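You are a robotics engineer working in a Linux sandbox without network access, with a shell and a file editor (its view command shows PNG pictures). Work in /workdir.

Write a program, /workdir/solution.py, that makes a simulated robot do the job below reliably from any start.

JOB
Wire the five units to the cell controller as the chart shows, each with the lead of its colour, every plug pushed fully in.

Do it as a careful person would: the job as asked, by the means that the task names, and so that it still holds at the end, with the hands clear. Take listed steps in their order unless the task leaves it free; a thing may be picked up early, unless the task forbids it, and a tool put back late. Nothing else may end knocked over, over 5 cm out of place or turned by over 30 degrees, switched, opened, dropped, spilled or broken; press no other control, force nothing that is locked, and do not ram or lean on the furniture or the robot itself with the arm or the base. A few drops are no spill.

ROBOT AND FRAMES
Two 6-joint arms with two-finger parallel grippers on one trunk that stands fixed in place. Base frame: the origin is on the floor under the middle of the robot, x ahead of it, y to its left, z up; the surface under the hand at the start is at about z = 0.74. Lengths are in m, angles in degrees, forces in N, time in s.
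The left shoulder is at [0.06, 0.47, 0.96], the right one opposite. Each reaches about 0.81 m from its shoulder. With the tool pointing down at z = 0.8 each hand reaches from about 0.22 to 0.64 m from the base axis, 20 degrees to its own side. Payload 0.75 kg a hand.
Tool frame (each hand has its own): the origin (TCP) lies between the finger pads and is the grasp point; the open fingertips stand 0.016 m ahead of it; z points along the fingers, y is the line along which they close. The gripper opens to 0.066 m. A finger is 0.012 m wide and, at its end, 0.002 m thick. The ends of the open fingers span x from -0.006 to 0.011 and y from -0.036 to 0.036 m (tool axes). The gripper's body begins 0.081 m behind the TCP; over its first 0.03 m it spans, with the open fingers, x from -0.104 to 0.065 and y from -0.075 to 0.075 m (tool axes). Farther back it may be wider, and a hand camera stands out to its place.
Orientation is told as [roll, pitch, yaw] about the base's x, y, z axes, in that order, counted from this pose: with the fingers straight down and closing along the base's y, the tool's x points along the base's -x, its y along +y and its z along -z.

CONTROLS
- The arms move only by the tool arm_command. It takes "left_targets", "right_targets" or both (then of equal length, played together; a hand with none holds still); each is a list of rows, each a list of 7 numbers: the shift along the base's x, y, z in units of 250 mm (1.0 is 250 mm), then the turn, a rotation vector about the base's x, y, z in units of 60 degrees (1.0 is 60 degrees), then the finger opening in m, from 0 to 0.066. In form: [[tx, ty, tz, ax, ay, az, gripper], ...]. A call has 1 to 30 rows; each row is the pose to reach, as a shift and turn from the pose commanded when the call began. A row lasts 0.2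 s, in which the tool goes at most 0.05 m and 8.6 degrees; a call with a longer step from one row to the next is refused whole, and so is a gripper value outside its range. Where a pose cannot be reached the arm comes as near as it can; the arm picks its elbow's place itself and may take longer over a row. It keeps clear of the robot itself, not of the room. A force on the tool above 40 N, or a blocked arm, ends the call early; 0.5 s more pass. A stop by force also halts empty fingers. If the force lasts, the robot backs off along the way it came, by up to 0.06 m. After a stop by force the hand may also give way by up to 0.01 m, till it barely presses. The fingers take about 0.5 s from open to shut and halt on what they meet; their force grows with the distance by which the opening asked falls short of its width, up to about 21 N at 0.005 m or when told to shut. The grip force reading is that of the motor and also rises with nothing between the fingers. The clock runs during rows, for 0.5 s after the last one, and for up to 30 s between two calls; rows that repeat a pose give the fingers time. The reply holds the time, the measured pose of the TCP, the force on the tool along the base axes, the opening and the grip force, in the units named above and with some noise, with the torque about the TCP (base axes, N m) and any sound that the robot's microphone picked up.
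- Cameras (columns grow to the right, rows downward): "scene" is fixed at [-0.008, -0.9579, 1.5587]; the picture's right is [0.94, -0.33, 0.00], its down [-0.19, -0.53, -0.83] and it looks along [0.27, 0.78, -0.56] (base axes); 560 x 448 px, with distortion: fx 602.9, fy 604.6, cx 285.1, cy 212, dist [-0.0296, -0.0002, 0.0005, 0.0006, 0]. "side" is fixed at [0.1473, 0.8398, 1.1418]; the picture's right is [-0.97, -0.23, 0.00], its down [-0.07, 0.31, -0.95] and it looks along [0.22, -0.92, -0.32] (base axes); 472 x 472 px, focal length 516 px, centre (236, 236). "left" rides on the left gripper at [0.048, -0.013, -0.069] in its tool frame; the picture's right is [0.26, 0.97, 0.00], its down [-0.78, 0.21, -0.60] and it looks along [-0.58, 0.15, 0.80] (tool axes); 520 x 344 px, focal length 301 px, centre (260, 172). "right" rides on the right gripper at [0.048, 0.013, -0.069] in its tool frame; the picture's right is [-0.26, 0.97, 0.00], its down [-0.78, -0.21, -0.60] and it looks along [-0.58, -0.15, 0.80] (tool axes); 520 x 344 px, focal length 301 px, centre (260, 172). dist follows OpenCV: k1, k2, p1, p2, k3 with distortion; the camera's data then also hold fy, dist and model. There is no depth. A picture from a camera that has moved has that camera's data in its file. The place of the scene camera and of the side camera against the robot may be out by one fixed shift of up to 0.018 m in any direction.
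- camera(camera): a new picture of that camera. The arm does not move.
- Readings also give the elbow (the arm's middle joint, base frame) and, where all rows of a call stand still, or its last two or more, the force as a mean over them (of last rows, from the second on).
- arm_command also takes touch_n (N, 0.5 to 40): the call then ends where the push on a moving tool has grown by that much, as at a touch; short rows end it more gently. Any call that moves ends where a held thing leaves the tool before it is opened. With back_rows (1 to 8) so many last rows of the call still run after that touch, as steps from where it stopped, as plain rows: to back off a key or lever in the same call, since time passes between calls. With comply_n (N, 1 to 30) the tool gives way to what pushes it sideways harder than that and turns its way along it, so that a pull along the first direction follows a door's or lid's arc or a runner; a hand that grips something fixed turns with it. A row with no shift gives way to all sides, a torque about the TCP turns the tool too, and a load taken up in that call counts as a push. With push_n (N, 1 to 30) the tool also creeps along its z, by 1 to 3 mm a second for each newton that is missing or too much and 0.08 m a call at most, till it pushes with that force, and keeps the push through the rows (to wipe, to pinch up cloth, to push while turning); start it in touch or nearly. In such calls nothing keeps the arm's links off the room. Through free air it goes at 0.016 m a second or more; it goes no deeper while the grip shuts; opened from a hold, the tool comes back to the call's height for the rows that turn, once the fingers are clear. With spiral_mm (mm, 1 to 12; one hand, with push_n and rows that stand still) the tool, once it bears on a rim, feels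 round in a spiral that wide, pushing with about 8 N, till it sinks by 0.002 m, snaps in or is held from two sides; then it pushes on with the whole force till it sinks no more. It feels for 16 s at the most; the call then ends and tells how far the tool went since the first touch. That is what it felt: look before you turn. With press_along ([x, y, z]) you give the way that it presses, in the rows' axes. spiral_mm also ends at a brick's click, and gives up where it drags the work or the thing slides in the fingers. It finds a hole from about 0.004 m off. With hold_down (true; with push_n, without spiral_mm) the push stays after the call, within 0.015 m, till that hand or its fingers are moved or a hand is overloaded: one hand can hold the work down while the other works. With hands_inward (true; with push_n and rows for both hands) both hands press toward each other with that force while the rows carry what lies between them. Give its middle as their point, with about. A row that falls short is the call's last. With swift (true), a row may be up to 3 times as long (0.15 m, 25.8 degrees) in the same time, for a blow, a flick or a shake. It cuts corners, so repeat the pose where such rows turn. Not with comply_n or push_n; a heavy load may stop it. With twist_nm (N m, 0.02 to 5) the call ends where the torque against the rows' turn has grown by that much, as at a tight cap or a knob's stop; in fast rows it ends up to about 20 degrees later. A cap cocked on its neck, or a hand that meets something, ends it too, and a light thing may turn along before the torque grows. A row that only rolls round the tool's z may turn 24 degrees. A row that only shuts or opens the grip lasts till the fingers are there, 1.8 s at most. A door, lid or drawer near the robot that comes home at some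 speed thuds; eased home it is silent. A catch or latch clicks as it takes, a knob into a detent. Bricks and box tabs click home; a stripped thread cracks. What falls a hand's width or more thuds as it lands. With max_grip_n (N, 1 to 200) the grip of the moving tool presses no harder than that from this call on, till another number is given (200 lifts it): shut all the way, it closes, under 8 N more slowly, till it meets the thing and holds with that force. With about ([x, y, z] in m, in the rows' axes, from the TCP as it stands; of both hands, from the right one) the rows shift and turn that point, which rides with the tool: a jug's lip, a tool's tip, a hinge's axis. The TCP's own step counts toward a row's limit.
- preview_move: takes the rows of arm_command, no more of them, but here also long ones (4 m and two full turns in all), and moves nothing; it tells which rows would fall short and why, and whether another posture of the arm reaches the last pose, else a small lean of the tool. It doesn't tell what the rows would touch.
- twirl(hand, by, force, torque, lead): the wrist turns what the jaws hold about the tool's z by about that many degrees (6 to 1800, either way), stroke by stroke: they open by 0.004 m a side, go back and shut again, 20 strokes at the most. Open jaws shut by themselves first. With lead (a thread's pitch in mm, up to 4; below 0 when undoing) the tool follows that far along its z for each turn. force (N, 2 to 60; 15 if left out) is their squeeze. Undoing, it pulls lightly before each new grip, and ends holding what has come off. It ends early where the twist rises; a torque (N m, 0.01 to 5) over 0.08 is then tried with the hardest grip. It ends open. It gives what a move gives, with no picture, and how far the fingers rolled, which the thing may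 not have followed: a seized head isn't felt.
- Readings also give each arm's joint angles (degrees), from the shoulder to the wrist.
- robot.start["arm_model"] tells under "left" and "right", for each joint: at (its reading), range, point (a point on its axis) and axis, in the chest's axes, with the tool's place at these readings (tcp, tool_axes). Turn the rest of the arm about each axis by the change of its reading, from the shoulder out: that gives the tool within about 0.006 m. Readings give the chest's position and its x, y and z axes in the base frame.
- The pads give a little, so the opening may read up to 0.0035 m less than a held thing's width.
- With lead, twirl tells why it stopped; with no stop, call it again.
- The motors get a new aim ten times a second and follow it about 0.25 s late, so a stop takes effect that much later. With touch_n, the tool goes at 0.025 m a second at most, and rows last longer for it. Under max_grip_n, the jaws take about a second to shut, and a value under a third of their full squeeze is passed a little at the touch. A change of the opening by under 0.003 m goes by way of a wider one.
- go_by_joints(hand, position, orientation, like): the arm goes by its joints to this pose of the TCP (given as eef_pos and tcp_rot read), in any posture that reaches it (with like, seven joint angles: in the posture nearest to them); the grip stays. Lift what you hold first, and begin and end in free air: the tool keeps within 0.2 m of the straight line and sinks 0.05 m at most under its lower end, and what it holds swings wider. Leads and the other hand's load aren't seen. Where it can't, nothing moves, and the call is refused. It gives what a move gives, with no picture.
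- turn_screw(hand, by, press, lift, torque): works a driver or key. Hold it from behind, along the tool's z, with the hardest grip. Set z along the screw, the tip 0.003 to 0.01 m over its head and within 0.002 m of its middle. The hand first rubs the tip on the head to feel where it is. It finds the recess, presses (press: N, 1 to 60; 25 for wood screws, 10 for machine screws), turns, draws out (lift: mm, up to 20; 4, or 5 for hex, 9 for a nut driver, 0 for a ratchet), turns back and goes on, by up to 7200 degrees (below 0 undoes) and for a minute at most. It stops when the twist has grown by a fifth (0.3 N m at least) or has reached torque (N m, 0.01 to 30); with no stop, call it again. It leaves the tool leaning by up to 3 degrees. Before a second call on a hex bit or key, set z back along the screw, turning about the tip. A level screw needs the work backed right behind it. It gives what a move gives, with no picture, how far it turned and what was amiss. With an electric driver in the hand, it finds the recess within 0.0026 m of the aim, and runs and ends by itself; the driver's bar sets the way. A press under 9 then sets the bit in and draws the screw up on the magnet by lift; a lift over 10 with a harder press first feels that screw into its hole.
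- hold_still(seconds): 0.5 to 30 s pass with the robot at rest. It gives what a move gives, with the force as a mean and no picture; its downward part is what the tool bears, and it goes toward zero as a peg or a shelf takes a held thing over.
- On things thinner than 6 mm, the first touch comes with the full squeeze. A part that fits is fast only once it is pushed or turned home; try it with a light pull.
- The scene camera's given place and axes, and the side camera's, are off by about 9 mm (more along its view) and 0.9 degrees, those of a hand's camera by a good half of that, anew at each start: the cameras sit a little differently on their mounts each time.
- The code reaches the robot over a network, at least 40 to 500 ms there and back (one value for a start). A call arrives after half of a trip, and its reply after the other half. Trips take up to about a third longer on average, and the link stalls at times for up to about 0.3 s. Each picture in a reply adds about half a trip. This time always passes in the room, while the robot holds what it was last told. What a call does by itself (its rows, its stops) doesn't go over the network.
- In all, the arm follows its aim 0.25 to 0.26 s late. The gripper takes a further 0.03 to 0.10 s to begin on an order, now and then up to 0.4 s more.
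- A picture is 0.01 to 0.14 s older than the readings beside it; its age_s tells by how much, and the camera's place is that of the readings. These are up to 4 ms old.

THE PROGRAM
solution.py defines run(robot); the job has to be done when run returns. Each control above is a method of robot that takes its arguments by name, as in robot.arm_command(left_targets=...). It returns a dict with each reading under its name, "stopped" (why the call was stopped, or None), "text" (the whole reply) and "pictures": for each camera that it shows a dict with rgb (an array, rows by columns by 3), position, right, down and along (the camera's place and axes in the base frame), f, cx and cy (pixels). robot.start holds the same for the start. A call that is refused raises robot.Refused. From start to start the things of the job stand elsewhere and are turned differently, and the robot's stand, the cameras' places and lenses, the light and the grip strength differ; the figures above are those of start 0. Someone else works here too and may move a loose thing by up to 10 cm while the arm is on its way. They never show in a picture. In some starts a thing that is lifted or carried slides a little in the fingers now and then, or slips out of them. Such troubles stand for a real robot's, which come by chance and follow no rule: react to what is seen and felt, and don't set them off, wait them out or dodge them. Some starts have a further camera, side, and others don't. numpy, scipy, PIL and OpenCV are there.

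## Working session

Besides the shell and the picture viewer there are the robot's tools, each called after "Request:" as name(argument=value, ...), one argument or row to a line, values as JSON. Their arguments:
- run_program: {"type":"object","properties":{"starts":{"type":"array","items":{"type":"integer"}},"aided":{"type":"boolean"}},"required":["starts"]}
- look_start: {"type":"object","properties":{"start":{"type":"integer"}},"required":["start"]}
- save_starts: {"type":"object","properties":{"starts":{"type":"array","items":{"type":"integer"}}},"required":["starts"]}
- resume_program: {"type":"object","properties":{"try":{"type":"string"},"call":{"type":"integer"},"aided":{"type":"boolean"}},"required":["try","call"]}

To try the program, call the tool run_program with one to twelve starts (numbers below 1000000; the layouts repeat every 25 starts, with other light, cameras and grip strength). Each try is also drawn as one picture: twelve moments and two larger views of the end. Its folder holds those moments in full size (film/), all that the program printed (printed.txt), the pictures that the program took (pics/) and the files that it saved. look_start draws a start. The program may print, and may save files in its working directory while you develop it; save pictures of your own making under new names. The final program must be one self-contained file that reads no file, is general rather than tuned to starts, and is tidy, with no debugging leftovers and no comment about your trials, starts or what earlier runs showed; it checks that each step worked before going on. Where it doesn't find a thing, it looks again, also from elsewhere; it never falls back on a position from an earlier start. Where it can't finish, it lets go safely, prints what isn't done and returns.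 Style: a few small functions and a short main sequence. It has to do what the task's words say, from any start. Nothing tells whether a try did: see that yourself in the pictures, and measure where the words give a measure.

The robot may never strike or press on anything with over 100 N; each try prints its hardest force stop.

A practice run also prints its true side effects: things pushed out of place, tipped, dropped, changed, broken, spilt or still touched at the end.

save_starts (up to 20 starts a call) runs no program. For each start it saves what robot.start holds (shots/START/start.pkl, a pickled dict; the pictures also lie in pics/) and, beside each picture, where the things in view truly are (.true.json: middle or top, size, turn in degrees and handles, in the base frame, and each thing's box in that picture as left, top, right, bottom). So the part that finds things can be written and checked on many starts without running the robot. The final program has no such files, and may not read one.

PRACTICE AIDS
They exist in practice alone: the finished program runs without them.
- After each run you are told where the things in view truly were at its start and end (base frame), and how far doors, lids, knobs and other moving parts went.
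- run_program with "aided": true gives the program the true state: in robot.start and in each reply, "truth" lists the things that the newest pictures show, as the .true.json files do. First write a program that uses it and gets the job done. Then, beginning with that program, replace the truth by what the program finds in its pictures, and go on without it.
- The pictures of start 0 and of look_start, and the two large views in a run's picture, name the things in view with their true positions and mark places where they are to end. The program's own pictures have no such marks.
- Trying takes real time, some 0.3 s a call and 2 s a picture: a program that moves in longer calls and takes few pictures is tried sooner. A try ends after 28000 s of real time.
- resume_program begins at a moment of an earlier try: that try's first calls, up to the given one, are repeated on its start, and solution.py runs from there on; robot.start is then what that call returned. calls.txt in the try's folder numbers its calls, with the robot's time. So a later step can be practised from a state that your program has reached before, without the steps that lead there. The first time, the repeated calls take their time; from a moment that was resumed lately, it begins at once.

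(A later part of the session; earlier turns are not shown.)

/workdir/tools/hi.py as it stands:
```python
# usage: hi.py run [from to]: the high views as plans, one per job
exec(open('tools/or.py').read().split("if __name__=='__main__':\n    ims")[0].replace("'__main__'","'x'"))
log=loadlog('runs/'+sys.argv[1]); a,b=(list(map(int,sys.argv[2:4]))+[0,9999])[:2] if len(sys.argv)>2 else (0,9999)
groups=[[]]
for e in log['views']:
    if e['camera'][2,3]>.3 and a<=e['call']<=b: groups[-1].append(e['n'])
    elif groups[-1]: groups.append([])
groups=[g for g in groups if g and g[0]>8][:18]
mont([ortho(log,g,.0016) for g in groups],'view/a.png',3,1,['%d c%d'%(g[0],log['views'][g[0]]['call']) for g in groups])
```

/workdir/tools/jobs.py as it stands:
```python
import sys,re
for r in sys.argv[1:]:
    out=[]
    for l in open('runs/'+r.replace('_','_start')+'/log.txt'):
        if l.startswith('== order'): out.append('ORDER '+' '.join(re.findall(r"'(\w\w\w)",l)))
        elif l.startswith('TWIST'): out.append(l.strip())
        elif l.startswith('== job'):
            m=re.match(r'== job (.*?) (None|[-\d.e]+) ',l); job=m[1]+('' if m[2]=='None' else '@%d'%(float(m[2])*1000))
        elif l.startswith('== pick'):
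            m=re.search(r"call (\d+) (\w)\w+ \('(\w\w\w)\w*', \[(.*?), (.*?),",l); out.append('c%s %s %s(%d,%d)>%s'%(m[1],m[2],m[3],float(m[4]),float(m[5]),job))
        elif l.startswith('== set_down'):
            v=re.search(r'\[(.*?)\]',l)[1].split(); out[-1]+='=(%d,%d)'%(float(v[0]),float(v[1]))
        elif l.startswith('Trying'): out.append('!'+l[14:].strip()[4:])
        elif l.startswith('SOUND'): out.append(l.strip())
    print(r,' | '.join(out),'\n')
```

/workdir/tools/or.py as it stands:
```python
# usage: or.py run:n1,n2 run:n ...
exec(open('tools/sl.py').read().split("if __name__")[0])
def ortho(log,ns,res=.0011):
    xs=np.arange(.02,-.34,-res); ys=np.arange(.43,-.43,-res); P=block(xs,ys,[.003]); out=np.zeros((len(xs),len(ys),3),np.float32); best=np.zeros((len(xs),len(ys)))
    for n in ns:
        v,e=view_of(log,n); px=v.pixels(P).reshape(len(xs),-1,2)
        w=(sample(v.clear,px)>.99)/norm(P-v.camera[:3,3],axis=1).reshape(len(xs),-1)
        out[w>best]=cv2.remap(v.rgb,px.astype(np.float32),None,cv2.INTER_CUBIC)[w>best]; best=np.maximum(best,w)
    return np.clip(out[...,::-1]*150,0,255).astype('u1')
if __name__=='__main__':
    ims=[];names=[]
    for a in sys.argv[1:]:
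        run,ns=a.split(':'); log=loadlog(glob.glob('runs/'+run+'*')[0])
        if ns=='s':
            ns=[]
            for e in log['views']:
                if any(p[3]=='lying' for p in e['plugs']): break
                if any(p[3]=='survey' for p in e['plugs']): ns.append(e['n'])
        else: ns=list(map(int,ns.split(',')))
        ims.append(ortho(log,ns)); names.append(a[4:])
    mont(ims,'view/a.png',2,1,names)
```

Request:
run_program(
  starts=[187,177,179,175,180,181,182,183,184,190,191,193],
)

```text
start 187: the program ran to its end; ended at 958 s after 595 calls; force stops 0; side effects: none; picture: runs/023_start187/film.png
truly, at the start (base frame, m): blue lead middle [0.338, 0.42, 0.743]; blue plug middle [0.474, 0.421, 0.747], turned -105.0 degrees; blue plug middle [0.457, 0.353, 0.747], turned -105.0 degrees; red lead middle [0.304, 0.102, 0.743]; red plug middle [0.418, 0.176, 0.747], turned -72.0 degrees; red plug middle [0.44, 0.11, 0.747], turned -72.0 degrees; black lead middle [0.326, -0.015, 0.743]; black plug middle [0.447, 0.048, 0.747], turned -77.0 degrees; black plug middle [0.461, -0.019, 0.747], turned -81.0 degrees; yellow lead middle [0.305, -0.106, 0.743]; yellow plug middle [0.441, -0.118, 0.747], turned -107.0 degrees; yellow plug middle [0.418, -0.183, 0.747], turned -110.0 degrees; green lead middle [0.294, -0.26, 0.743]; green plug middle [0.427, -0.287, 0.747], turned -116.0 degrees; green plug middle [0.396, -0.35, 0.747], turned -116.0 degrees
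truly, at the end (base frame, m): blue lead middle [0.366, -0.025, 0.757]; blue plug middle [0.481, 0.105, 0.781], turned -90.0 degrees; blue plug middle [0.48, -0.17, 0.781], turned -90.0 degrees; red lead middle [0.356, 0.258, 0.754]; red plug middle [0.48, 0.35, 0.781], turned -90.0 degrees; red plug middle [0.48, 0.155, 0.781], turned -90.0 degrees; black lead middle [0.376, -0.158, 0.759]; black plug middle [0.481, 0.005, 0.782], turned -90.0 degrees; black plug middle [0.481, -0.32, 0.782], turned -90.0 degrees; yellow lead middle [0.355, 0.142, 0.755]; yellow plug middle [0.481, 0.245, 0.781], turned -90.0 degrees; yellow plug middle [0.48, 0.055, 0.782], turned -88.0 degrees; green lead middle [0.353, -0.164, 0.754]; green plug middle [0.48, -0.095, 0.781], turned -89.0 degrees; green plug middle [0.48, -0.245, 0.781], turned -89.0 degrees
[42] TWIST 2.0 19 ['black', 'yellow']
[128] Trying again: the red plug could not be gripped
[503] Trying again: the blue plug was out of reach
[594] CHECKED 0 [] {'SUPPLY': 9.5, '24 V': 9.6, 'OUT 1': 10.0, 'IN 2': 9.2, 'STOP': 9.0, 'OUT 3': 9.3, 'LAMP': 9.8, 'HORN': 10.0, 'IN 1': 9.4, 'DOOR': 9.4}
sim s 958 calls 595 real s 2001 cpu 177

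start 177: the program ran to its end; ended at 953 s after 555 calls; force stops 0; side effects: none; picture: runs/023_start177/film.png
truly, at the start (base frame, m): blue lead middle [0.273, 0.205, 0.743]; blue plug middle [0.378, 0.292, 0.747], turned -64.0 degrees; blue plug middle [0.407, 0.227, 0.747], turned -66.0 degrees; red lead middle [0.298, 0.117, 0.744]; red plug middle [0.446, 0.175, 0.747], turned -79.0 degrees; red plug middle [0.406, 0.101, 0.747], turned -69.0 degrees; black lead middle [0.35, 0.016, 0.743]; black plug middle [0.484, 0.029, 0.747], turned -91.0 degrees; black plug middle [0.477, -0.038, 0.747], turned -104.0 degrees; yellow lead middle [0.321, -0.187, 0.743]; yellow plug middle [0.456, -0.167, 0.747], turned -97.0 degrees; yellow plug middle [0.448, -0.236, 0.747], turned -97.0 degrees; green lead middle [0.302, -0.386, 0.743]; green plug middle [0.422, -0.32, 0.747], turned -76.0 degrees; green plug middle [0.438, -0.388, 0.747], turned -76.0 degrees
truly, at the end (base frame, m): blue lead middle [0.415, -0.081, 0.76]; blue plug middle [0.53, -0.22, 0.781], turned 91.0 degrees; blue plug middle [0.53, 0.055, 0.781], turned 90.0 degrees; red lead middle [0.407, 0.185, 0.757]; red plug middle [0.53, 0.3, 0.781], turned -90.0 degrees; red plug middle [0.531, 0.105, 0.782], turned -90.0 degrees; black lead middle [0.426, -0.206, 0.759]; black plug middle [0.531, -0.045, 0.782], turned -92.0 degrees; black plug middle [0.531, -0.37, 0.781], turned -90.0 degrees; yellow lead middle [0.404, 0.102, 0.756]; yellow plug middle [0.531, 0.195, 0.782], turned -90.0 degrees; yellow plug middle [0.53, 0.005, 0.781], turned -90.0 degrees; green lead middle [0.402, -0.214, 0.753]; green plug middle [0.53, -0.145, 0.781], turned -89.0 degrees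; green plug middle [0.53, -0.295, 0.781], turned -89.0 degrees
[34] TWIST 2.0 15 ['blue', 'red']
[36] TWIST 2.0 16 ['red', 'black']
[533] CHECKED 0 [] {'OUT 1': 9.8, '24 V': 10.0, 'IN 2': 8.9, 'STOP': 9.2, 'OUT 3': 8.5, 'LAMP': 9.4, 'HORN': 10.0, 'IN 1': 9.5, 'DOOR': 9.6, 'SUPPLY': 9.3}
[554] CHECKED 0 [] {'OUT 1': 9.6, '24 V': 10.0, 'IN 2': 8.9, 'STOP': 9.4, 'OUT 3': 8.4, 'LAMP': 9.1, 'HORN': 10.0, 'IN 1': 9.6, 'DOOR': 9.5, 'SUPPLY': 9.3}
sim s 953 calls 555 real s 1886 cpu 180

start 179: the program ran to its end; ended at 864 s after 527 calls; force stops 1, the hardest at 44 N; side effects: none; picture: runs/023_start179/film.png
truly, at the start (base frame, m): blue lead middle [0.345, 0.177, 0.743]; blue plug middle [0.443, 0.272, 0.747], turned -63.0 degrees; blue plug middle [0.477, 0.211, 0.748], turned -62.0 degrees; red lead middle [0.354, 0.148, 0.743]; red plug middle [0.49, 0.152, 0.747], turned -102.0 degrees; red plug middle [0.474, 0.083, 0.747], turned -102.0 degrees; black lead middle [0.32, -0.049, 0.743]; black plug middle [0.455, -0.03, 0.747], turned -97.0 degrees; black plug middle [0.447, -0.1, 0.747], turned -97.0 degrees; yellow lead middle [0.332, -0.197, 0.743]; yellow plug middle [0.455, -0.14, 0.747], turned -80.0 degrees; yellow plug middle [0.467, -0.209, 0.748], turned -79.0 degrees; green lead middle [0.369, -0.264, 0.743]; green plug middle [0.505, -0.284, 0.747], turned -114.0 degrees; green plug middle [0.476, -0.348, 0.747], turned -113.0 degrees
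truly, at the end (base frame, m): blue lead middle [0.435, -0.042, 0.762]; blue plug middle [0.53, 0.055, 0.781], turned -91.0 degrees; blue plug middle [0.53, -0.22, 0.781], turned -91.0 degrees; red lead middle [0.443, 0.157, 0.757]; red plug middle [0.53, 0.3, 0.781], turned 89.0 degrees; red plug middle [0.531, 0.105, 0.781], turned -90.0 degrees; black lead middle [0.426, -0.207, 0.76]; black plug middle [0.531, -0.045, 0.781], turned -90.0 degrees; black plug middle [0.53, -0.37, 0.781], turned -90.0 degrees; yellow lead middle [0.463, 0.161, 0.765]; yellow plug middle [0.53, 0.196, 0.782], turned -93.0 degrees; yellow plug middle [0.53, 0.005, 0.781], turned 85.0 degrees; green lead middle [0.404, -0.21, 0.756]; green plug middle [0.53, -0.145, 0.781], turned -89.0 degrees; green plug middle [0.53, -0.295, 0.781], turned -89.0 degrees
[40] TWIST -2.0 18 ['yellow', 'green']
[188] Trying again: the yellow plug could not be gripped
[206] STOP stopped in row 2 (right hand): the force on the tool passed its limit at 44 N (the readings are from after the stop); the commanded pose is now the measured one
[209] Trying again: the yellow plug could not be gripped
[526] CHECKED 0 [] {'OUT 1': 9.8, '24 V': 10.0, 'IN 2': 9.5, 'STOP': 9.5, 'OUT 3': 9.7, 'LAMP': 9.9, 'HORN': 10.0, 'IN 1': 9.8, 'DOOR': 10.0, 'SUPPLY': 9.7}
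sim s 864 calls 527 real s 1904 cpu 170

start 175: the program ran to its end; ended at 874 s after 535 calls; force stops 1, the hardest at 40 N; side effects: none; picture: runs/023_start175/film.png
truly, at the start (base frame, m): blue lead middle [0.335, 0.336, 0.743]; blue plug middle [0.468, 0.364, 0.747], turned -93.0 degrees; blue plug middle [0.464, 0.294, 0.747], turned -93.0 degrees; red lead middle [0.285, 0.129, 0.743]; red plug middle [0.397, 0.206, 0.747], turned -70.0 degrees; red plug middle [0.42, 0.14, 0.747], turned -70.0 degrees; black lead middle [0.319, 0.011, 0.743]; black plug middle [0.446, 0.06, 0.747], turned -83.0 degrees; black plug middle [0.454, -0.009, 0.747], turned -88.0 degrees; yellow lead middle [0.334, -0.071, 0.743]; yellow plug middle [0.47, -0.067, 0.747], turned -101.0 degrees; yellow plug middle [0.454, -0.135, 0.747], turned -103.0 degrees; green lead middle [0.319, -0.281, 0.743]; green plug middle [0.441, -0.22, 0.747], turned -79.0 degrees; green plug middle [0.455, -0.289, 0.747], turned -79.0 degrees; wiring chart middle [0.722, -0.02, 0.873], turned -94.0 degrees
truly, at the end (base frame, m): blue lead middle [0.365, -0.028, 0.757]; blue plug middle [0.481, 0.105, 0.782], turned -90.0 degrees; blue plug middle [0.48, -0.17, 0.781], turned -89.0 degrees; red lead middle [0.355, 0.246, 0.758]; red plug middle [0.481, 0.35, 0.782], turned -90.0 degrees; red plug middle [0.48, 0.155, 0.782], turned -90.0 degrees; black lead middle [0.376, -0.157, 0.758]; black plug middle [0.48, 0.005, 0.782], turned -90.0 degrees; black plug middle [0.481, -0.32, 0.781], turned -90.0 degrees; yellow lead middle [0.356, 0.164, 0.755]; yellow plug middle [0.48, 0.245, 0.781], turned -90.0 degrees; yellow plug middle [0.48, 0.055,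 0.781], turned -89.0 degrees; green lead middle [0.361, -0.196, 0.751]; green plug middle [0.481, -0.095, 0.781], turned -90.0 degrees; green plug middle [0.48, -0.244, 0.781], turned -91.0 degrees
[38] TWIST -2.0 17 ['black', 'yellow']
[368] Trying again: the blue plug was out of reach
[381] STOP stopped in row 3 (left hand): the force on the tool passed its limit at 40 N (the readings are from after the stop); the commanded pose is now the measured one
[386] Trying again: the blue plug could not be gripped
[513] CHECKED 0 [] {'24 V': 10.0, 'OUT 1': 9.4, 'IN 2': 9.9, 'STOP': 8.7, 'LAMP': 8.5, 'HORN': 10.0, 'OUT 3': 9.7, 'IN 1': 10.0, 'DOOR': 9.4, 'SUPPLY': 10.0}
[534] CHECKED 0 [] {'24 V': 10.0, 'OUT 1': 9.7, 'IN 2': 9.9, 'STOP': 8.8, 'LAMP': 8.9, 'HORN': 10.0, 'OUT 3': 9.6, 'IN 1': 10.0, 'DOOR': 9.4, 'SUPPLY': 10.0}
sim s 874 calls 535 real s 1868 cpu 159

start 180: the program ran to its end; ended at 758 s after 504 calls; force stops 0; side effects: none; picture: runs/023_start180/film.png
truly, at the start (base frame, m): blue lead middle [0.316, 0.312, 0.743]; blue plug middle [0.447, 0.276, 0.747], turned -120.0 degrees; blue plug middle [0.412, 0.216, 0.747], turned -120.0 degrees; red lead middle [0.334, 0.035, 0.744]; red plug middle [0.467, 0.07, 0.747], turned -92.0 degrees; red plug middle [0.465, 0.0, 0.747], turned -93.0 degrees; black lead middle [0.344, -0.042, 0.743]; black plug middle [0.475, -0.081, 0.747], turned -120.0 degrees; black plug middle [0.438, -0.141, 0.747], turned -121.0 degrees; yellow lead middle [0.369, -0.185, 0.743]; yellow plug middle [0.508, -0.169, 0.747], turned -94.0 degrees; yellow plug middle [0.491, -0.239, 0.747], turned -94.0 degrees; green lead middle [0.388, -0.306, 0.743]; green plug middle [0.523, -0.325, 0.747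], turned -111.0 degrees; green plug middle [0.496, -0.39, 0.747], turned -113.0 degrees
truly, at the end (base frame, m): blue lead middle [0.415, -0.127, 0.759]; blue plug middle [0.53, 0.006, 0.782], turned -93.0 degrees; blue plug middle [0.531, -0.27, 0.781], turned -90.0 degrees; red lead middle [0.407, 0.142, 0.753]; red plug middle [0.53, 0.25, 0.781], turned -90.0 degrees; red plug middle [0.531, 0.055, 0.782], turned -90.0 degrees; black lead middle [0.426, -0.256, 0.759]; black plug middle [0.531, -0.095, 0.782], turned -90.0 degrees; black plug middle [0.531, -0.42, 0.781], turned -90.0 degrees; yellow lead middle [0.455, 0.123, 0.763]; yellow plug middle [0.53, 0.146, 0.782], turned -92.0 degrees; yellow plug middle [0.53, -0.044, 0.782], turned 81.0 degrees; green lead middle [0.403, -0.264, 0.754]; green plug middle [0.531, -0.195, 0.782], turned -89.0 degrees; green plug middle [0.53, -0.345, 0.781], turned -89.0 degrees
[378] Trying again: another lead was caught with the red plug
[403] Trying again: another lead was caught with the red plug
[503] CHECKED 0 [] {'OUT 1': 10.0, '24 V': 10.0, 'IN 2': 10.0, 'STOP': 10.0, 'OUT 3': 9.8, 'LAMP': 9.7, 'HORN': 10.0, 'SUPPLY': 10.0, 'IN 1': 10.0, 'DOOR': 9.8}
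sim s 758 calls 504 real s 1691 cpu 162

start 181: the program ran to its end; ended at 764 s after 447 calls; force stops 1, the hardest at 40 N; side effects: none; picture: runs/023_start181/film.png
truly, at the start (base frame, m): blue lead middle [0.3, 0.402, 0.743]; blue plug middle [0.436, 0.402, 0.747], turned -105.0 degrees; blue plug middle [0.418, 0.335, 0.747], turned -105.0 degrees; red lead middle [0.365, 0.149, 0.743]; red plug middle [0.461, 0.245, 0.747], turned -59.0 degrees; red plug middle [0.496, 0.187, 0.747], turned -64.0 degrees; black lead middle [0.373, 0.081, 0.744]; black plug middle [0.508, 0.102, 0.747], turned -98.0 degrees; black plug middle [0.5, 0.032, 0.747], turned -96.0 degrees; yellow lead middle [0.3, 0.029, 0.744]; yellow plug middle [0.427, 0.073, 0.747], turned -85.0 degrees; yellow plug middle [0.436, 0.004, 0.747], turned -87.0 degrees; green lead middle [0.383, -0.087, 0.743]; green plug middle [0.519, -0.078, 0.747], turned -101.0 degrees; green plug middle [0.505, -0.147, 0.747], turned -101.0 degrees; wiring chart middle [0.766, 0.195, 0.873], turned -79.0 degrees
truly, at the end (base frame, m): blue lead middle [0.415, 0.022, 0.757]; blue plug middle [0.53, 0.155, 0.782], turned -91.0 degrees; blue plug middle [0.53, -0.12, 0.781], turned -89.0 degrees; red lead middle [0.405, 0.298, 0.759]; red plug middle [0.53, 0.4, 0.782], turned -91.0 degrees; red plug middle [0.53, 0.205, 0.782], turned -91.0 degrees; black lead middle [0.443, -0.113, 0.765]; black plug middle [0.53, 0.055, 0.782], turned -90.0 degrees; black plug middle [0.53, -0.27, 0.781], turned 88.0 degrees; yellow lead middle [0.405, 0.21, 0.755]; yellow plug middle [0.53, 0.295, 0.782], turned -91.0 degrees; yellow plug middle [0.53, 0.106, 0.782], turned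 -92.0 degrees; green lead middle [0.404, -0.112, 0.753]; green plug middle [0.53, -0.045, 0.781], turned -90.0 degrees; green plug middle [0.53, -0.195, 0.781], turned -89.0 degrees
[159] STOP stopped in row 2 (left hand): the force on the tool passed its limit at 40 N (the readings are from after the stop); the commanded pose is now the measured one
[446] CHECKED 0 [] {'24 V': 10.0, 'STOP': 9.2, 'OUT 1': 10.0, 'IN 2': 10.0, 'OUT 3': 9.6, 'LAMP': 10.0, 'HORN': 10.0, 'IN 1': 10.0, 'DOOR': 9.5, 'SUPPLY': 10.0}
sim s 764 calls 447 real s 1528 cpu 149

start 182: the program ran to its end; ended at 950 s after 487 calls; force stops 0; side effects: none; picture: runs/023_start182/film.png
truly, at the start (base frame, m): blue lead middle [0.293, 0.273, 0.743]; blue plug middle [0.426, 0.302, 0.747], turned -93.0 degrees; blue plug middle [0.423, 0.232, 0.747], turned -93.0 degrees; red lead middle [0.281, 0.123, 0.743]; red plug middle [0.412, 0.162, 0.747], turned -88.0 degrees; red plug middle [0.412, 0.092, 0.748], turned -89.0 degrees; black lead middle [0.351, 0.026, 0.743]; black plug middle [0.485, 0.007, 0.747], turned -114.0 degrees; black plug middle [0.458, -0.057, 0.747], turned -116.0 degrees; yellow lead middle [0.326, -0.218, 0.743]; yellow plug middle [0.456, -0.179, 0.747], turned -88.0 degrees; yellow plug middle [0.458, -0.249, 0.747], turned -88.0 degrees; green lead middle [0.274, -0.382, 0.743]; green plug middle [0.382, -0.299, 0.747], turned -67.0 degrees; green plug middle [0.409, -0.364, 0.747], turned -67.0 degrees
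truly, at the end (base frame, m): blue lead middle [0.414, -0.081, 0.757]; blue plug middle [0.53, 0.055, 0.781], turned -90.0 degrees; blue plug middle [0.53, -0.22, 0.781], turned -90.0 degrees; red lead middle [0.41, 0.176, 0.757]; red plug middle [0.53, 0.3, 0.781], turned -91.0 degrees; red plug middle [0.531, 0.105, 0.782], turned -90.0 degrees; black lead middle [0.425, -0.208, 0.759]; black plug middle [0.53, -0.045, 0.782], turned -91.0 degrees; black plug middle [0.53, -0.37, 0.781], turned -89.0 degrees; yellow lead middle [0.407, 0.119, 0.755]; yellow plug middle [0.53, 0.195, 0.781], turned -90.0 degrees; yellow plug middle [0.53, 0.005, 0.781], turned -89.0 degrees; green lead middle [0.403, -0.212, 0.754]; green plug middle [0.53, -0.145, 0.781], turned -89.0 degrees; green plug middle [0.53, -0.295, 0.781], turned -89.0 degrees
[464] CHECKED 0 [] {'24 V': 9.7, 'OUT 1': 9.2, 'IN 2': 9.2, 'STOP': 9.2, 'OUT 3': 8.5, 'LAMP': 9.7, 'HORN': 10.0, 'IN 1': 8.7, 'DOOR': 9.7, 'SUPPLY': 9.0}
[486] CHECKED 0 [] {'24 V': 9.9, 'OUT 1': 9.3, 'IN 2': 9.3, 'STOP': 9.2, 'OUT 3': 9.2, 'LAMP': 9.8, 'HORN': 10.0, 'IN 1': 8.9, 'DOOR': 9.8, 'SUPPLY': 8.8}
sim s 949 calls 487 real s 1785 cpu 160

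start 183: the program ran to its end; ended at 1606 s after 874 calls; force stops 1, the hardest at 40 N; side effects: none; picture: runs/023_start183/film.png
truly, at the start (base frame, m): blue lead middle [0.312, 0.369, 0.743]; blue plug middle [0.447, 0.351, 0.747], turned -113.0 degrees; blue plug middle [0.42, 0.286, 0.747], turned -113.0 degrees; red lead middle [0.298, 0.202, 0.743]; red plug middle [0.431, 0.232, 0.747], turned -92.0 degrees; red plug middle [0.429, 0.162, 0.747], turned -92.0 degrees; black lead middle [0.374, 0.095, 0.743]; black plug middle [0.517, 0.108, 0.747], turned -120.0 degrees; black plug middle [0.482, 0.047, 0.747], turned -120.0 degrees; yellow lead middle [0.376, -0.086, 0.743]; yellow plug middle [0.489, -0.009, 0.747], turned -70.0 degrees; yellow plug middle [0.513, -0.075, 0.747], turned -71.0 degrees; green lead middle [0.361, -0.205, 0.743]; green plug middle [0.496, -0.184, 0.747], turned -96.0 degrees; green plug middle [0.488, -0.254, 0.747], turned -96.0 degrees
truly, at the end (base frame, m): blue lead middle [0.414, -0.029, 0.758]; blue plug middle [0.531, 0.105, 0.782], turned -90.0 degrees; blue plug middle [0.53, -0.17, 0.781], turned -90.0 degrees; red lead middle [0.405, 0.246, 0.756]; red plug middle [0.53, 0.35, 0.781], turned -91.0 degrees; red plug middle [0.53, 0.155, 0.781], turned -91.0 degrees; black lead middle [0.492, -0.107, 0.78]; black plug middle [0.53, 0.005, 0.781], turned -91.0 degrees; black plug middle [0.53, -0.318, 0.782], turned -95.0 degrees; yellow lead middle [0.407, 0.13, 0.757]; yellow plug middle [0.53, 0.245, 0.781], turned -91.0 degrees; yellow plug middle [0.53, 0.054, 0.782], turned -87.0 degrees; green lead middle [0.404, -0.172, 0.755]; green plug middle [0.53, -0.095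, 0.781], turned -90.0 degrees; green plug middle [0.53, -0.245, 0.781], turned -90.0 degrees
[93] Trying again: another lead was caught with the yellow plug
[120] Trying again: another lead was caught with the yellow plug
[145] Trying again: another lead was caught with the yellow plug
[157] Trying again: the yellow plug had to be moved by its lead
[298] Trying again: another lead was caught with the black plug
[305] Trying again: the black plug is not where it was
[393] Trying again: the yellow plug lies the other way round
[426] Trying again: the yellow plug hangs nose down
[459] Trying again: the yellow plug hangs nose down
[489] Trying again: the yellow lead is out of reach
[521] Trying again: the yellow plug lies the other way round
[627] Trying again: another lead was caught with the yellow plug
[696] Trying again: the blue plug could not be gripped
[728] STOP stopped in row 2 (left hand): the force on the tool passed its limit at 40 N (the readings are from after the stop); the commanded pose is now the measured one
[852] CHECKED 0 [] {'LAMP': 10.0, 'OUT 3': 9.8, 'OUT 1': 9.1, '24 V': 10.0, 'HORN': 10.0, 'IN 2': 9.5, 'IN 1': 10.0, 'DOOR': 10.0, 'SUPPLY': 9.4, 'STOP': 8.3}
[873] CHECKED 0 [] {'LAMP': 10.0, 'OUT 3': 9.8, 'OUT 1': 9.2, '24 V': 10.0, 'HORN': 10.0, 'IN 2': 9.6, 'IN 1': 10.0, 'DOOR': 10.0, 'SUPPLY': 9.5, 'STOP': 9.0}
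sim s 1606 calls 874 real s 3030 cpu 467

start 184: the program ran to its end; ended at 1144 s after 681 calls; force stops 0; side effects: none; picture: runs/023_start184/film.png
truly, at the start (base frame, m): blue lead middle [0.293, 0.323, 0.743]; blue plug middle [0.397, 0.413, 0.747], turned -65.0 degrees; blue plug middle [0.426, 0.349, 0.747], turned -66.0 degrees; red lead middle [0.288, 0.249, 0.743]; red plug middle [0.423, 0.231, 0.747], turned -111.0 degrees; red plug middle [0.397, 0.166, 0.747], turned -112.0 degrees; black lead middle [0.276, 0.002, 0.744]; black plug middle [0.381, 0.09, 0.747], turned -66.0 degrees; black plug middle [0.409, 0.025, 0.748], turned -64.0 degrees; yellow lead middle [0.278, -0.025, 0.743]; yellow plug middle [0.42, -0.021, 0.747], turned -104.0 degrees; yellow plug middle [0.39, -0.087, 0.747], turned -98.0 degrees; green lead middle [0.284, -0.167, 0.743]; green plug middle [0.42, -0.176, 0.747], turned -109.0 degrees; green plug middle [0.397, -0.242, 0.747], turned -109.0 degrees; wiring chart middle [0.717, 0.11, 0.873], turned -96.0 degrees
truly, at the end (base frame, m): blue lead middle [0.365, 0.021, 0.757]; blue plug middle [0.481, 0.155, 0.782], turned -91.0 degrees; blue plug middle [0.48, -0.12, 0.781], turned -90.0 degrees; red lead middle [0.384, 0.295, 0.76]; red plug middle [0.481, 0.205, 0.781], turned -90.0 degrees; red plug middle [0.481, 0.4, 0.781], turned -91.0 degrees; black lead middle [0.42, -0.066, 0.775]; black plug middle [0.48, 0.055, 0.782], turned -91.0 degrees; black plug middle [0.479, -0.268, 0.782], turned 87.0 degrees; yellow lead middle [0.374, 0.161, 0.763]; yellow plug middle [0.478, 0.295, 0.781], turned -89.0 degrees; yellow plug middle [0.48, 0.105, 0.782], turned -89.0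 degrees; green lead middle [0.353, -0.11, 0.755]; green plug middle [0.48, -0.045, 0.781], turned -90.0 degrees; green plug middle [0.48, -0.195, 0.781], turned -90.0 degrees
[32] TWIST -2.0 14 ['blue', 'red']
[36] TWIST -2.0 16 ['black', 'yellow']
[368] Trying again: the black plug could not be gripped
[454] Trying again: the red plug could not be gripped
[658] CHECKED 0 [] {'OUT 1': 9.9, 'IN 2': 10.0, 'STOP': 7.1, 'OUT 3': 9.1, 'LAMP': 9.6, 'HORN': 9.9, '24 V': 10.0, 'IN 1': 10.0, 'DOOR': 9.9, 'SUPPLY': 9.4}
[680] CHECKED 0 [] {'OUT 1': 10.0, 'IN 2': 10.0, 'STOP': 7.6, 'OUT 3': 9.1, 'LAMP': 9.6, 'HORN': 9.8, '24 V': 10.0, 'IN 1': 10.0, 'DOOR': 9.9, 'SUPPLY': 9.6}
sim s 1144 calls 681 real s 2510 cpu 206

start 190: the program ran to its end; ended at 1103 s after 621 calls; force stops 0; side effects: none; picture: runs/023_start190/film.png
truly, at the start (base frame, m): blue lead middle [0.335, 0.169, 0.743]; blue plug middle [0.467, 0.2, 0.747], turned -92.0 degrees; blue plug middle [0.465, 0.13, 0.747], turned -92.0 degrees; red lead middle [0.305, 0.055, 0.743]; red plug middle [0.437, 0.093, 0.747], turned -88.0 degrees; red plug middle [0.438, 0.023, 0.747], turned -91.0 degrees; black lead middle [0.306, -0.02, 0.743]; black plug middle [0.442, -0.015, 0.747], turned -103.0 degrees; black plug middle [0.426, -0.083, 0.747], turned -104.0 degrees; yellow lead middle [0.322, -0.236, 0.743]; yellow plug middle [0.456, -0.208, 0.747], turned -94.0 degrees; yellow plug middle [0.45, -0.277, 0.747], turned -99.0 degrees; green lead middle [0.298, -0.293, 0.744]; green plug middle [0.427, -0.332, 0.747], turned -121.0 degrees; green plug middle [0.393, -0.393, 0.747], turned -121.0 degrees; wiring chart middle [0.709, -0.045, 0.873], turned -78.0 degrees
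truly, at the end (base frame, m): blue lead middle [0.365, -0.183, 0.759]; blue plug middle [0.481, -0.045, 0.782], turned -90.0 degrees; blue plug middle [0.48, -0.32, 0.781], turned -90.0 degrees; red lead middle [0.359, 0.078, 0.757]; red plug middle [0.48, 0.2, 0.781], turned -90.0 degrees; red plug middle [0.48, 0.005, 0.781], turned -90.0 degrees; black lead middle [0.375, -0.307, 0.759]; black plug middle [0.48, -0.145, 0.781], turned -89.0 degrees; black plug middle [0.48, -0.47, 0.781], turned -90.0 degrees; yellow lead middle [0.357, 0.019, 0.756]; yellow plug middle [0.48, 0.095, 0.781], turned -90.0 degrees; yellow plug middle [0.48, -0.095, 0.781], turned -90.0 degrees; green lead middle [0.353, -0.329, 0.754]; green plug middle [0.48, -0.245, 0.781], turned -89.0 degrees; green plug middle [0.48, -0.395, 0.781], turned -90.0 degrees
[38] TWIST -2.0 17 ['red', 'black']
[453] Trying again: the blue plug was out of reach
[465] Trying again: the blue plug was out of reach
[477] Trying again: the blue plug was out of reach
[489] Trying again: the blue plug had to be moved by its lead
[501] Trying again: the blue plug was out of reach
[620] CHECKED 0 [] {'24 V': 9.9, 'OUT 1': 9.8, 'IN 2': 9.5, 'STOP': 9.0, 'LAMP': 9.7, 'OUT 3': 9.1, 'HORN': 10.0, 'IN 1': 10.0, 'DOOR': 9.5, 'SUPPLY': 9.6}
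sim s 1102 calls 621 real s 2201 cpu 204

start 191: the program ran to its end; ended at 817 s after 472 calls; force stops 0; side effects: none; picture: runs/023_start191/film.png
truly, at the start (base frame, m): blue lead middle [0.284, 0.276, 0.743]; blue plug middle [0.419, 0.299, 0.747], turned -95.0 degrees; blue plug middle [0.412, 0.229, 0.747], turned -95.0 degrees; red lead middle [0.344, 0.149, 0.743]; red plug middle [0.481, 0.169, 0.747], turned -96.0 degrees; red plug middle [0.469, 0.1, 0.747], turned -100.0 degrees; black lead middle [0.312, 0.043, 0.744]; black plug middle [0.449, 0.026, 0.747], turned -108.0 degrees; black plug middle [0.42, -0.037, 0.747], turned -115.0 degrees; yellow lead middle [0.351, -0.12, 0.743]; yellow plug middle [0.487, -0.112, 0.747], turned -101.0 degrees; yellow plug middle [0.473, -0.18, 0.747], turned -101.0 degrees; green lead middle [0.317, -0.258, 0.743]; green plug middle [0.451, -0.231, 0.747], turned -94.0 degrees; green plug middle [0.446, -0.301, 0.747], turned -94.0 degrees
truly, at the end (base frame, m): blue lead middle [0.415, -0.08, 0.757]; blue plug middle [0.53, 0.055, 0.781], turned -91.0 degrees; blue plug middle [0.53, -0.22, 0.781], turned -90.0 degrees; red lead middle [0.41, 0.177, 0.757]; red plug middle [0.53, 0.3, 0.782], turned -91.0 degrees; red plug middle [0.53, 0.105, 0.781], turned -91.0 degrees; black lead middle [0.426, -0.207, 0.759]; black plug middle [0.53, -0.045, 0.782], turned -92.0 degrees; black plug middle [0.53, -0.37, 0.781], turned -90.0 degrees; yellow lead middle [0.408, 0.12, 0.755]; yellow plug middle [0.53, 0.195, 0.781], turned -90.0 degrees; yellow plug middle [0.53, 0.005, 0.781], turned -89.0 degrees; green lead middle [0.404, -0.233, 0.754]; green plug middle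 [0.53, -0.145, 0.781], turned -89.0 degrees; green plug middle [0.53, -0.295, 0.781], turned -89.0 degrees
[471] CHECKED 0 [] {'24 V': 10.0, 'OUT 1': 9.4, 'IN 2': 10.0, 'STOP': 8.9, 'LAMP': 9.4, 'OUT 3': 9.4, 'HORN': 10.0, 'IN 1': 10.0, 'DOOR': 9.4, 'SUPPLY': 10.0}
sim s 817 calls 472 real s 1642 cpu 150

start 193: the program ran to its end; ended at 2207 s after 1315 calls; force stops 1, the hardest at 40 N; side effects: none; picture: runs/023_start193/film.png
truly, at the start (base frame, m): blue lead middle [0.331, 0.255, 0.743]; blue plug middle [0.439, 0.338, 0.747], turned -70.0 degrees; blue plug middle [0.465, 0.272, 0.747], turned -64.0 degrees; red lead middle [0.33, 0.203, 0.743]; red plug middle [0.465, 0.182, 0.747], turned -114.0 degrees; red plug middle [0.436, 0.118, 0.747], turned -114.0 degrees; black lead middle [0.335, -0.034, 0.743]; black plug middle [0.436, 0.057, 0.747], turned -63.0 degrees; black plug middle [0.468, -0.006, 0.747], turned -61.0 degrees; yellow lead middle [0.272, -0.106, 0.743]; yellow plug middle [0.39, -0.038, 0.747], turned -75.0 degrees; yellow plug middle [0.409, -0.105, 0.747], turned -75.0 degrees; green lead middle [0.311, -0.368, 0.743]; green plug middle [0.422, -0.288, 0.747], turned -69.0 degrees; green plug middle [0.447, -0.354, 0.747], turned -69.0 degrees; wiring chart middle [0.711, 0.155, 0.873], turned -101.0 degrees
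truly, at the end (base frame, m): blue lead middle [0.366, -0.027, 0.756]; blue plug middle [0.48, 0.105, 0.781], turned -89.0 degrees; blue plug middle [0.48, -0.17, 0.781], turned -90.0 degrees; red lead middle [0.383, 0.257, 0.76]; red plug middle [0.481, 0.155, 0.782], turned -90.0 degrees; red plug middle [0.481, 0.35, 0.782], turned -90.0 degrees; black lead middle [0.419, -0.059, 0.764]; black plug middle [0.481, 0.005, 0.781], turned -90.0 degrees; black plug middle [0.482, -0.182, 0.752], turned -157.0 degrees; yellow lead middle [0.367, 0.117, 0.756]; yellow plug middle [0.481, 0.245, 0.782], turned -90.0 degrees; yellow plug middle [0.48, 0.055, 0.781], turned -89.0 degrees; green lead middle [0.353, -0.164, 0.755]; green plug middle [0.48, -0.095, 0.782], turned -91.0 degrees; green plug middle [0.48, -0.245, 0.781], turned -89.0 degrees
[34] TWIST -2.0 15 ['blue', 'red']
[276] Trying again: the green plug could not be gripped
[294] SOUND pop
[302] Trying again: the green plug did not go into OUT 3
[310] CHECKED 0 ['SUPPLY', 'STOP', '24 V', 'IN 1', 'OUT 3', 'DOOR', 'LAMP', 'HORN'] {'OUT 1': 9.8, 'HORN': 10.0, 'IN 2': 9.3}
[340] STOP stopped in row 3 (right hand): the force on the tool passed its limit at 40 N (the readings are from after the stop); the commanded pose is now the measured one
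[360] Trying again: the black lead is out of reach
[364] Trying again: the black lead is out of reach
[368] Trying again: the black lead is out of reach
[372] Trying again: the black lead is out of reach
[376] Trying again: the black lead is out of reach
[380] Trying again: the black lead is out of reach
[497] Trying again: the blue plug hangs nose down
[681] Trying again: no loose plug was found
[709] Trying again: no loose plug was found
[727] Trying again: the black lead is out of reach
[757] Trying again: no loose plug was found
[767] Trying again: the black lead is out of reach
[771] Trying again: the black lead is out of reach
[779] Trying again: the black lead is out of reach
[809] Trying again: no loose plug was found
[819] Trying again: the black lead is out of reach
[839] Trying again: the black lead is out of reach
[869] Trying again: no loose plug was found
[887] Trying again: the black lead is out of reach
[907] Trying again: the black lead is out of reach
[939] Trying again: the black lead is out of reach
[951] Trying again: the black lead is out of reach
[975] Trying again: the black lead is out of reach
[999] Trying again: the black lead is out of reach
[1019] Trying again: the black lead is out of reach
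[1039] Trying again: the black lead is out of reach
[1059] Trying again: the black lead is out of reach
[1089] Trying again: no loose plug was found
[1117] Trying again: no loose plug was found
[1127] Trying again: the black lead is out of reach
[1139] Trying again: the black lead is out of reach
[1159] Trying again: the black lead is out of reach
[1189] Trying again: no loose plug was found
[1217] Trying again: no loose plug was found
[1235] Trying again: the black lead is out of reach
[1255] Trying again: the black lead is out of reach
[1275] Trying again: the black lead is out of reach
[1305] Trying again: no loose plug was found
[1315] Trying again: the black lead is out of reach
[1315] Not done: no plug is fully in at HORN
sim s 2206 calls 1315 real s 3916 cpu 440
```

```bash
cd /workdir; python tools/jobs.py 023_193 023_184 023_183 023_190 023_175 | cut -c1-2200; python tools/hi.py 023_start193 0 420
```

```text
023_193 TWIST -2.0 15 ['blue', 'red'] | c42 l blu(-30,241)>DOOR@116=(-63,128) | c65 l red(-30,152)>SUPPLY@91=(-125,91) | ORDER bla gre blu red yel | c90 r bla(-26,-35)>HORN@-164=(-90,-234) | c114 l yel(-104,-52)>STOP@84=(-170,71) | c135 r bla(-70,15)>OUT@1000 | c167 r gre(-49,-385)>LAMP@-384=(-110,-412) | c188 r bla(-87,-236)>HORN | c225 r yel(-86,-135)>IN@2000 | c263 r gre(-73,-319)>OUT@3000 | !green plug could not be gripped | c281 r gre(-73,-321)>OUT@3000 | SOUND pop=(-90,-125) | !green plug did not go into OUT 3 | c313 r gre(-97,-123)>OUT@3000 | !black lead is out of reach | !black lead is out of reach | !black lead is out of reach | !black lead is out of reach | !black lead is out of reach | !black lead is out of reach | c382 r gre(-105,-413)>LAMP | c422 l blu(-58,127)>DOOR@15=(-170,1) | c445 l red(-59,88)>SUPPLY@87=(-90,73) | c466 l blu(-56,309)>IN@1000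 | c495 r blu(-163,-5)>DOOR | !blue plug hangs nose down | c497 r blu(-163,-3)>DOOR | c559 l red(-87,70)>SUPPLY | c590 l yel(-168,71)>STOP | c623 l red(-135,60)>24 V | !oose plug was found | !oose plug was found | !black lead is out of reach | !oose plug was found | !black lead is out of reach | !black lead is out of reach | !black lead is out of reach | !oose plug was found | !black lead is out of reach | !black lead is out of reach | !oose plug was found | !black lead is out of reach | !black lead is out of reach | !black lead is out of reach | !black lead is out of reach | !black lead is out of reach | !black lead is out of reach | !black lead is out of reach | !black lead is out of reach | !black lead is out of reach | !oose plug was found | !oose plug was found | !black lead is out of reach | !black lead is out of reach | !black lead is out of reach | !oose plug was found | !oose plug was found | !black lead is out of reach | !black lead is out of reach | !black lead is out of reach | !oose plug was found | !black lead is out of reach 

023_184 TWIST -2.0 14 ['blue', 'red'] | TWIST -2.0 16 ['black', 'yellow'] | c42 r bla(-86,-55)>HORN@-136=(-162,-118) | c65 r yel(-75,-99)>STOP@-153=(-163,-139) | c90 l blu(-69,269)>DOOR@116=(-66,111) | c113 l red(-72,151)>SUPPLY@76=(-63,62) | ORDER yel gre bla blu red | c134 l bla(-113,10)>OUT@1000 | c169 l yel(-161,-139)>STOP@144=(-130,186) | c195 l yel(-113,-165)>IN@2000 | c225 l yel(-131,184)>STOP | c264 r gre(-75,-255)>OUT@3000 | c302 r gre(-98,-322)>LAMP | c334 r bla(-131,-86)>HORN=(-90,-232) | c356 r bla(-86,-234)>HORN | !black plug could not be gripped | c373 r bla(-86,-235)>HORN | c415 l blu(-65,112)>DOOR@15=(-170,-41) | c441 l red(-95,89)>SUPPLY@185 | !red plug could not be gripped | c458 l red(-94,92)>SUPPLY@185=(-170,171)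 | c483 l red(-113,81)>24 V | c514 l blu(-92,328)>IN@1000 | c565 l blu(-166,-34)>DOOR=(-150,-88) | c587 r blu(-150,-87)>DOOR | c617 l red(-161,158)>SUPPLY 

023_183 ORDER gre bla blu red yel | c40 r gre(-57,-284)>LAMP | c72 r yel(-32,-104)>IN@2000 | !her lead was caught with the yellow plug | c97 r yel(-35,-90)>IN@2000 | !her lead was caught with the yellow plug | c124 r yel(-29,-101)>IN@2000 | !her lead was caught with the yellow plug | !yellow plug had to be moved by its lead | c163 r gre(-135,-203)>OUT@3000 | c196 l bla(-63,17)>HORN@-84=(-210,-43) | c221 r yel(-56,-38)>STOP@-38=(-130,-24) | c243 l bla(-24,71)>OUT@1000 | c281 r bla(-201,-40)>HORN | !her lead was caught with the black plug | c303 l bla(-199,-13)>HORN | !black plug is not where it was | c334 l red(-117,132)>24 V | c391 l yel(-132,-22)>STOP@84 | !yellow plug lies the other way round | c423 l yel(-133,-21)>STOP@84 | !yellow plug hangs nose down | c457 l yel(-134,-21)>STOP@84 | !yellow plug hangs nose down | !yellow lead is out of reach | c519 l yel(-134,-20)>STOP@84 | !yellow plug lies the other way round | c551 l yel(-135,-20)>STOP@84=(-190,71) | c577 r bla(-200,-20)>HORN | c606 r yel(-165,-159)>IN@2000 | !her lead was caught with the yellow plug | c629 r yel(-154,-148)>IN@2000 | c662 l blu(-125,256)>DOOR@15=(-190,1) | c684 l blu(-87,310)>IN@1000 | !blue plug could not be gripped | c698 l blu(-87,310)>IN@1000 | c735 l blu(-183,2)>DOOR=(-210,-28) | c756 r blu(-208,-31)>DOOR | c786 l red(-114,202)>SUPPLY | c816 l yel(-170,51)>STOP 

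023_190 TWIST -2.0 17 ['red', 'black'] | c46 l red(-57,143)>24 V@69=(-136,95) | c70 r bla(-52,104)>OUT@1000=(-165,68) | ORDER yel gre bla blu red | c92 l red(-136,96)>24 V | c125 r bla(-69,36)>HORN@-84=(-130,-43) | c146 r bla(-155,71)>OUT@1000 | c177 r yel(-39,-88)>STOP@84=(-150,85) | c199 r yel(-41,-153)>IN@2000 | c231 l red(-58,213)>SUPPLY@212=(-90,184) | c256 l blu(-30,249)>DOOR@248=(-130,234) | c278 l yel(-151,88)>STOP | c319 r gre(-103,-273)>LAMP | c357 r gre(-68,-212)>OUT@3000 | c387 r bla(-127,-44)>HORN | c420 r blu(-131,231)>DOOR@15=(-150,-13) | !blue plug was out of reach | !blue plug was out of reach | !blue plug was out of reach | !blue plug had to be moved by its lead | !blue plug was out of reach | c503 l blu(-25,304)>IN@1000 | c534 r blu(-147,-7)>DOOR | c580 l red(-79,180)>SUPPLY 

023_175 TWIST -2.0 17 ['black', 'yellow'] | c44 r bla(-40,-38)>HORN@-131=(-107,-110) | c67 r yel(-25,-96)>STOP@-145=(-147,-145) | ORDER yel bla gre blu red | c90 l red(-74,110)>24 V | c120 l bla(-48,30)>OUT@1000 | c153 l yel(-144,-143)>STOP@84=(-150,43) | c177 r yel(-50,-158)>IN@2000 | c207 l yel(-150,47)>STOP | c238 r gre(-40,-319)>LAMP | c270 r bla(-105,-110)>HORN | c300 r gre(-54,-251)>OUT@3000 | c336 l blu(-30,264)>DOOR@15=(-150,-13) | !blue plug was out of reach | c370 l blu(-80,276)>IN@1000 | !blue plug could not be gripped | c388 l blu(-75,274)>IN@1000 | c435 r blu(-144,-10)>DOOR | c467 l red(-97,176)>SUPPLY 
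```

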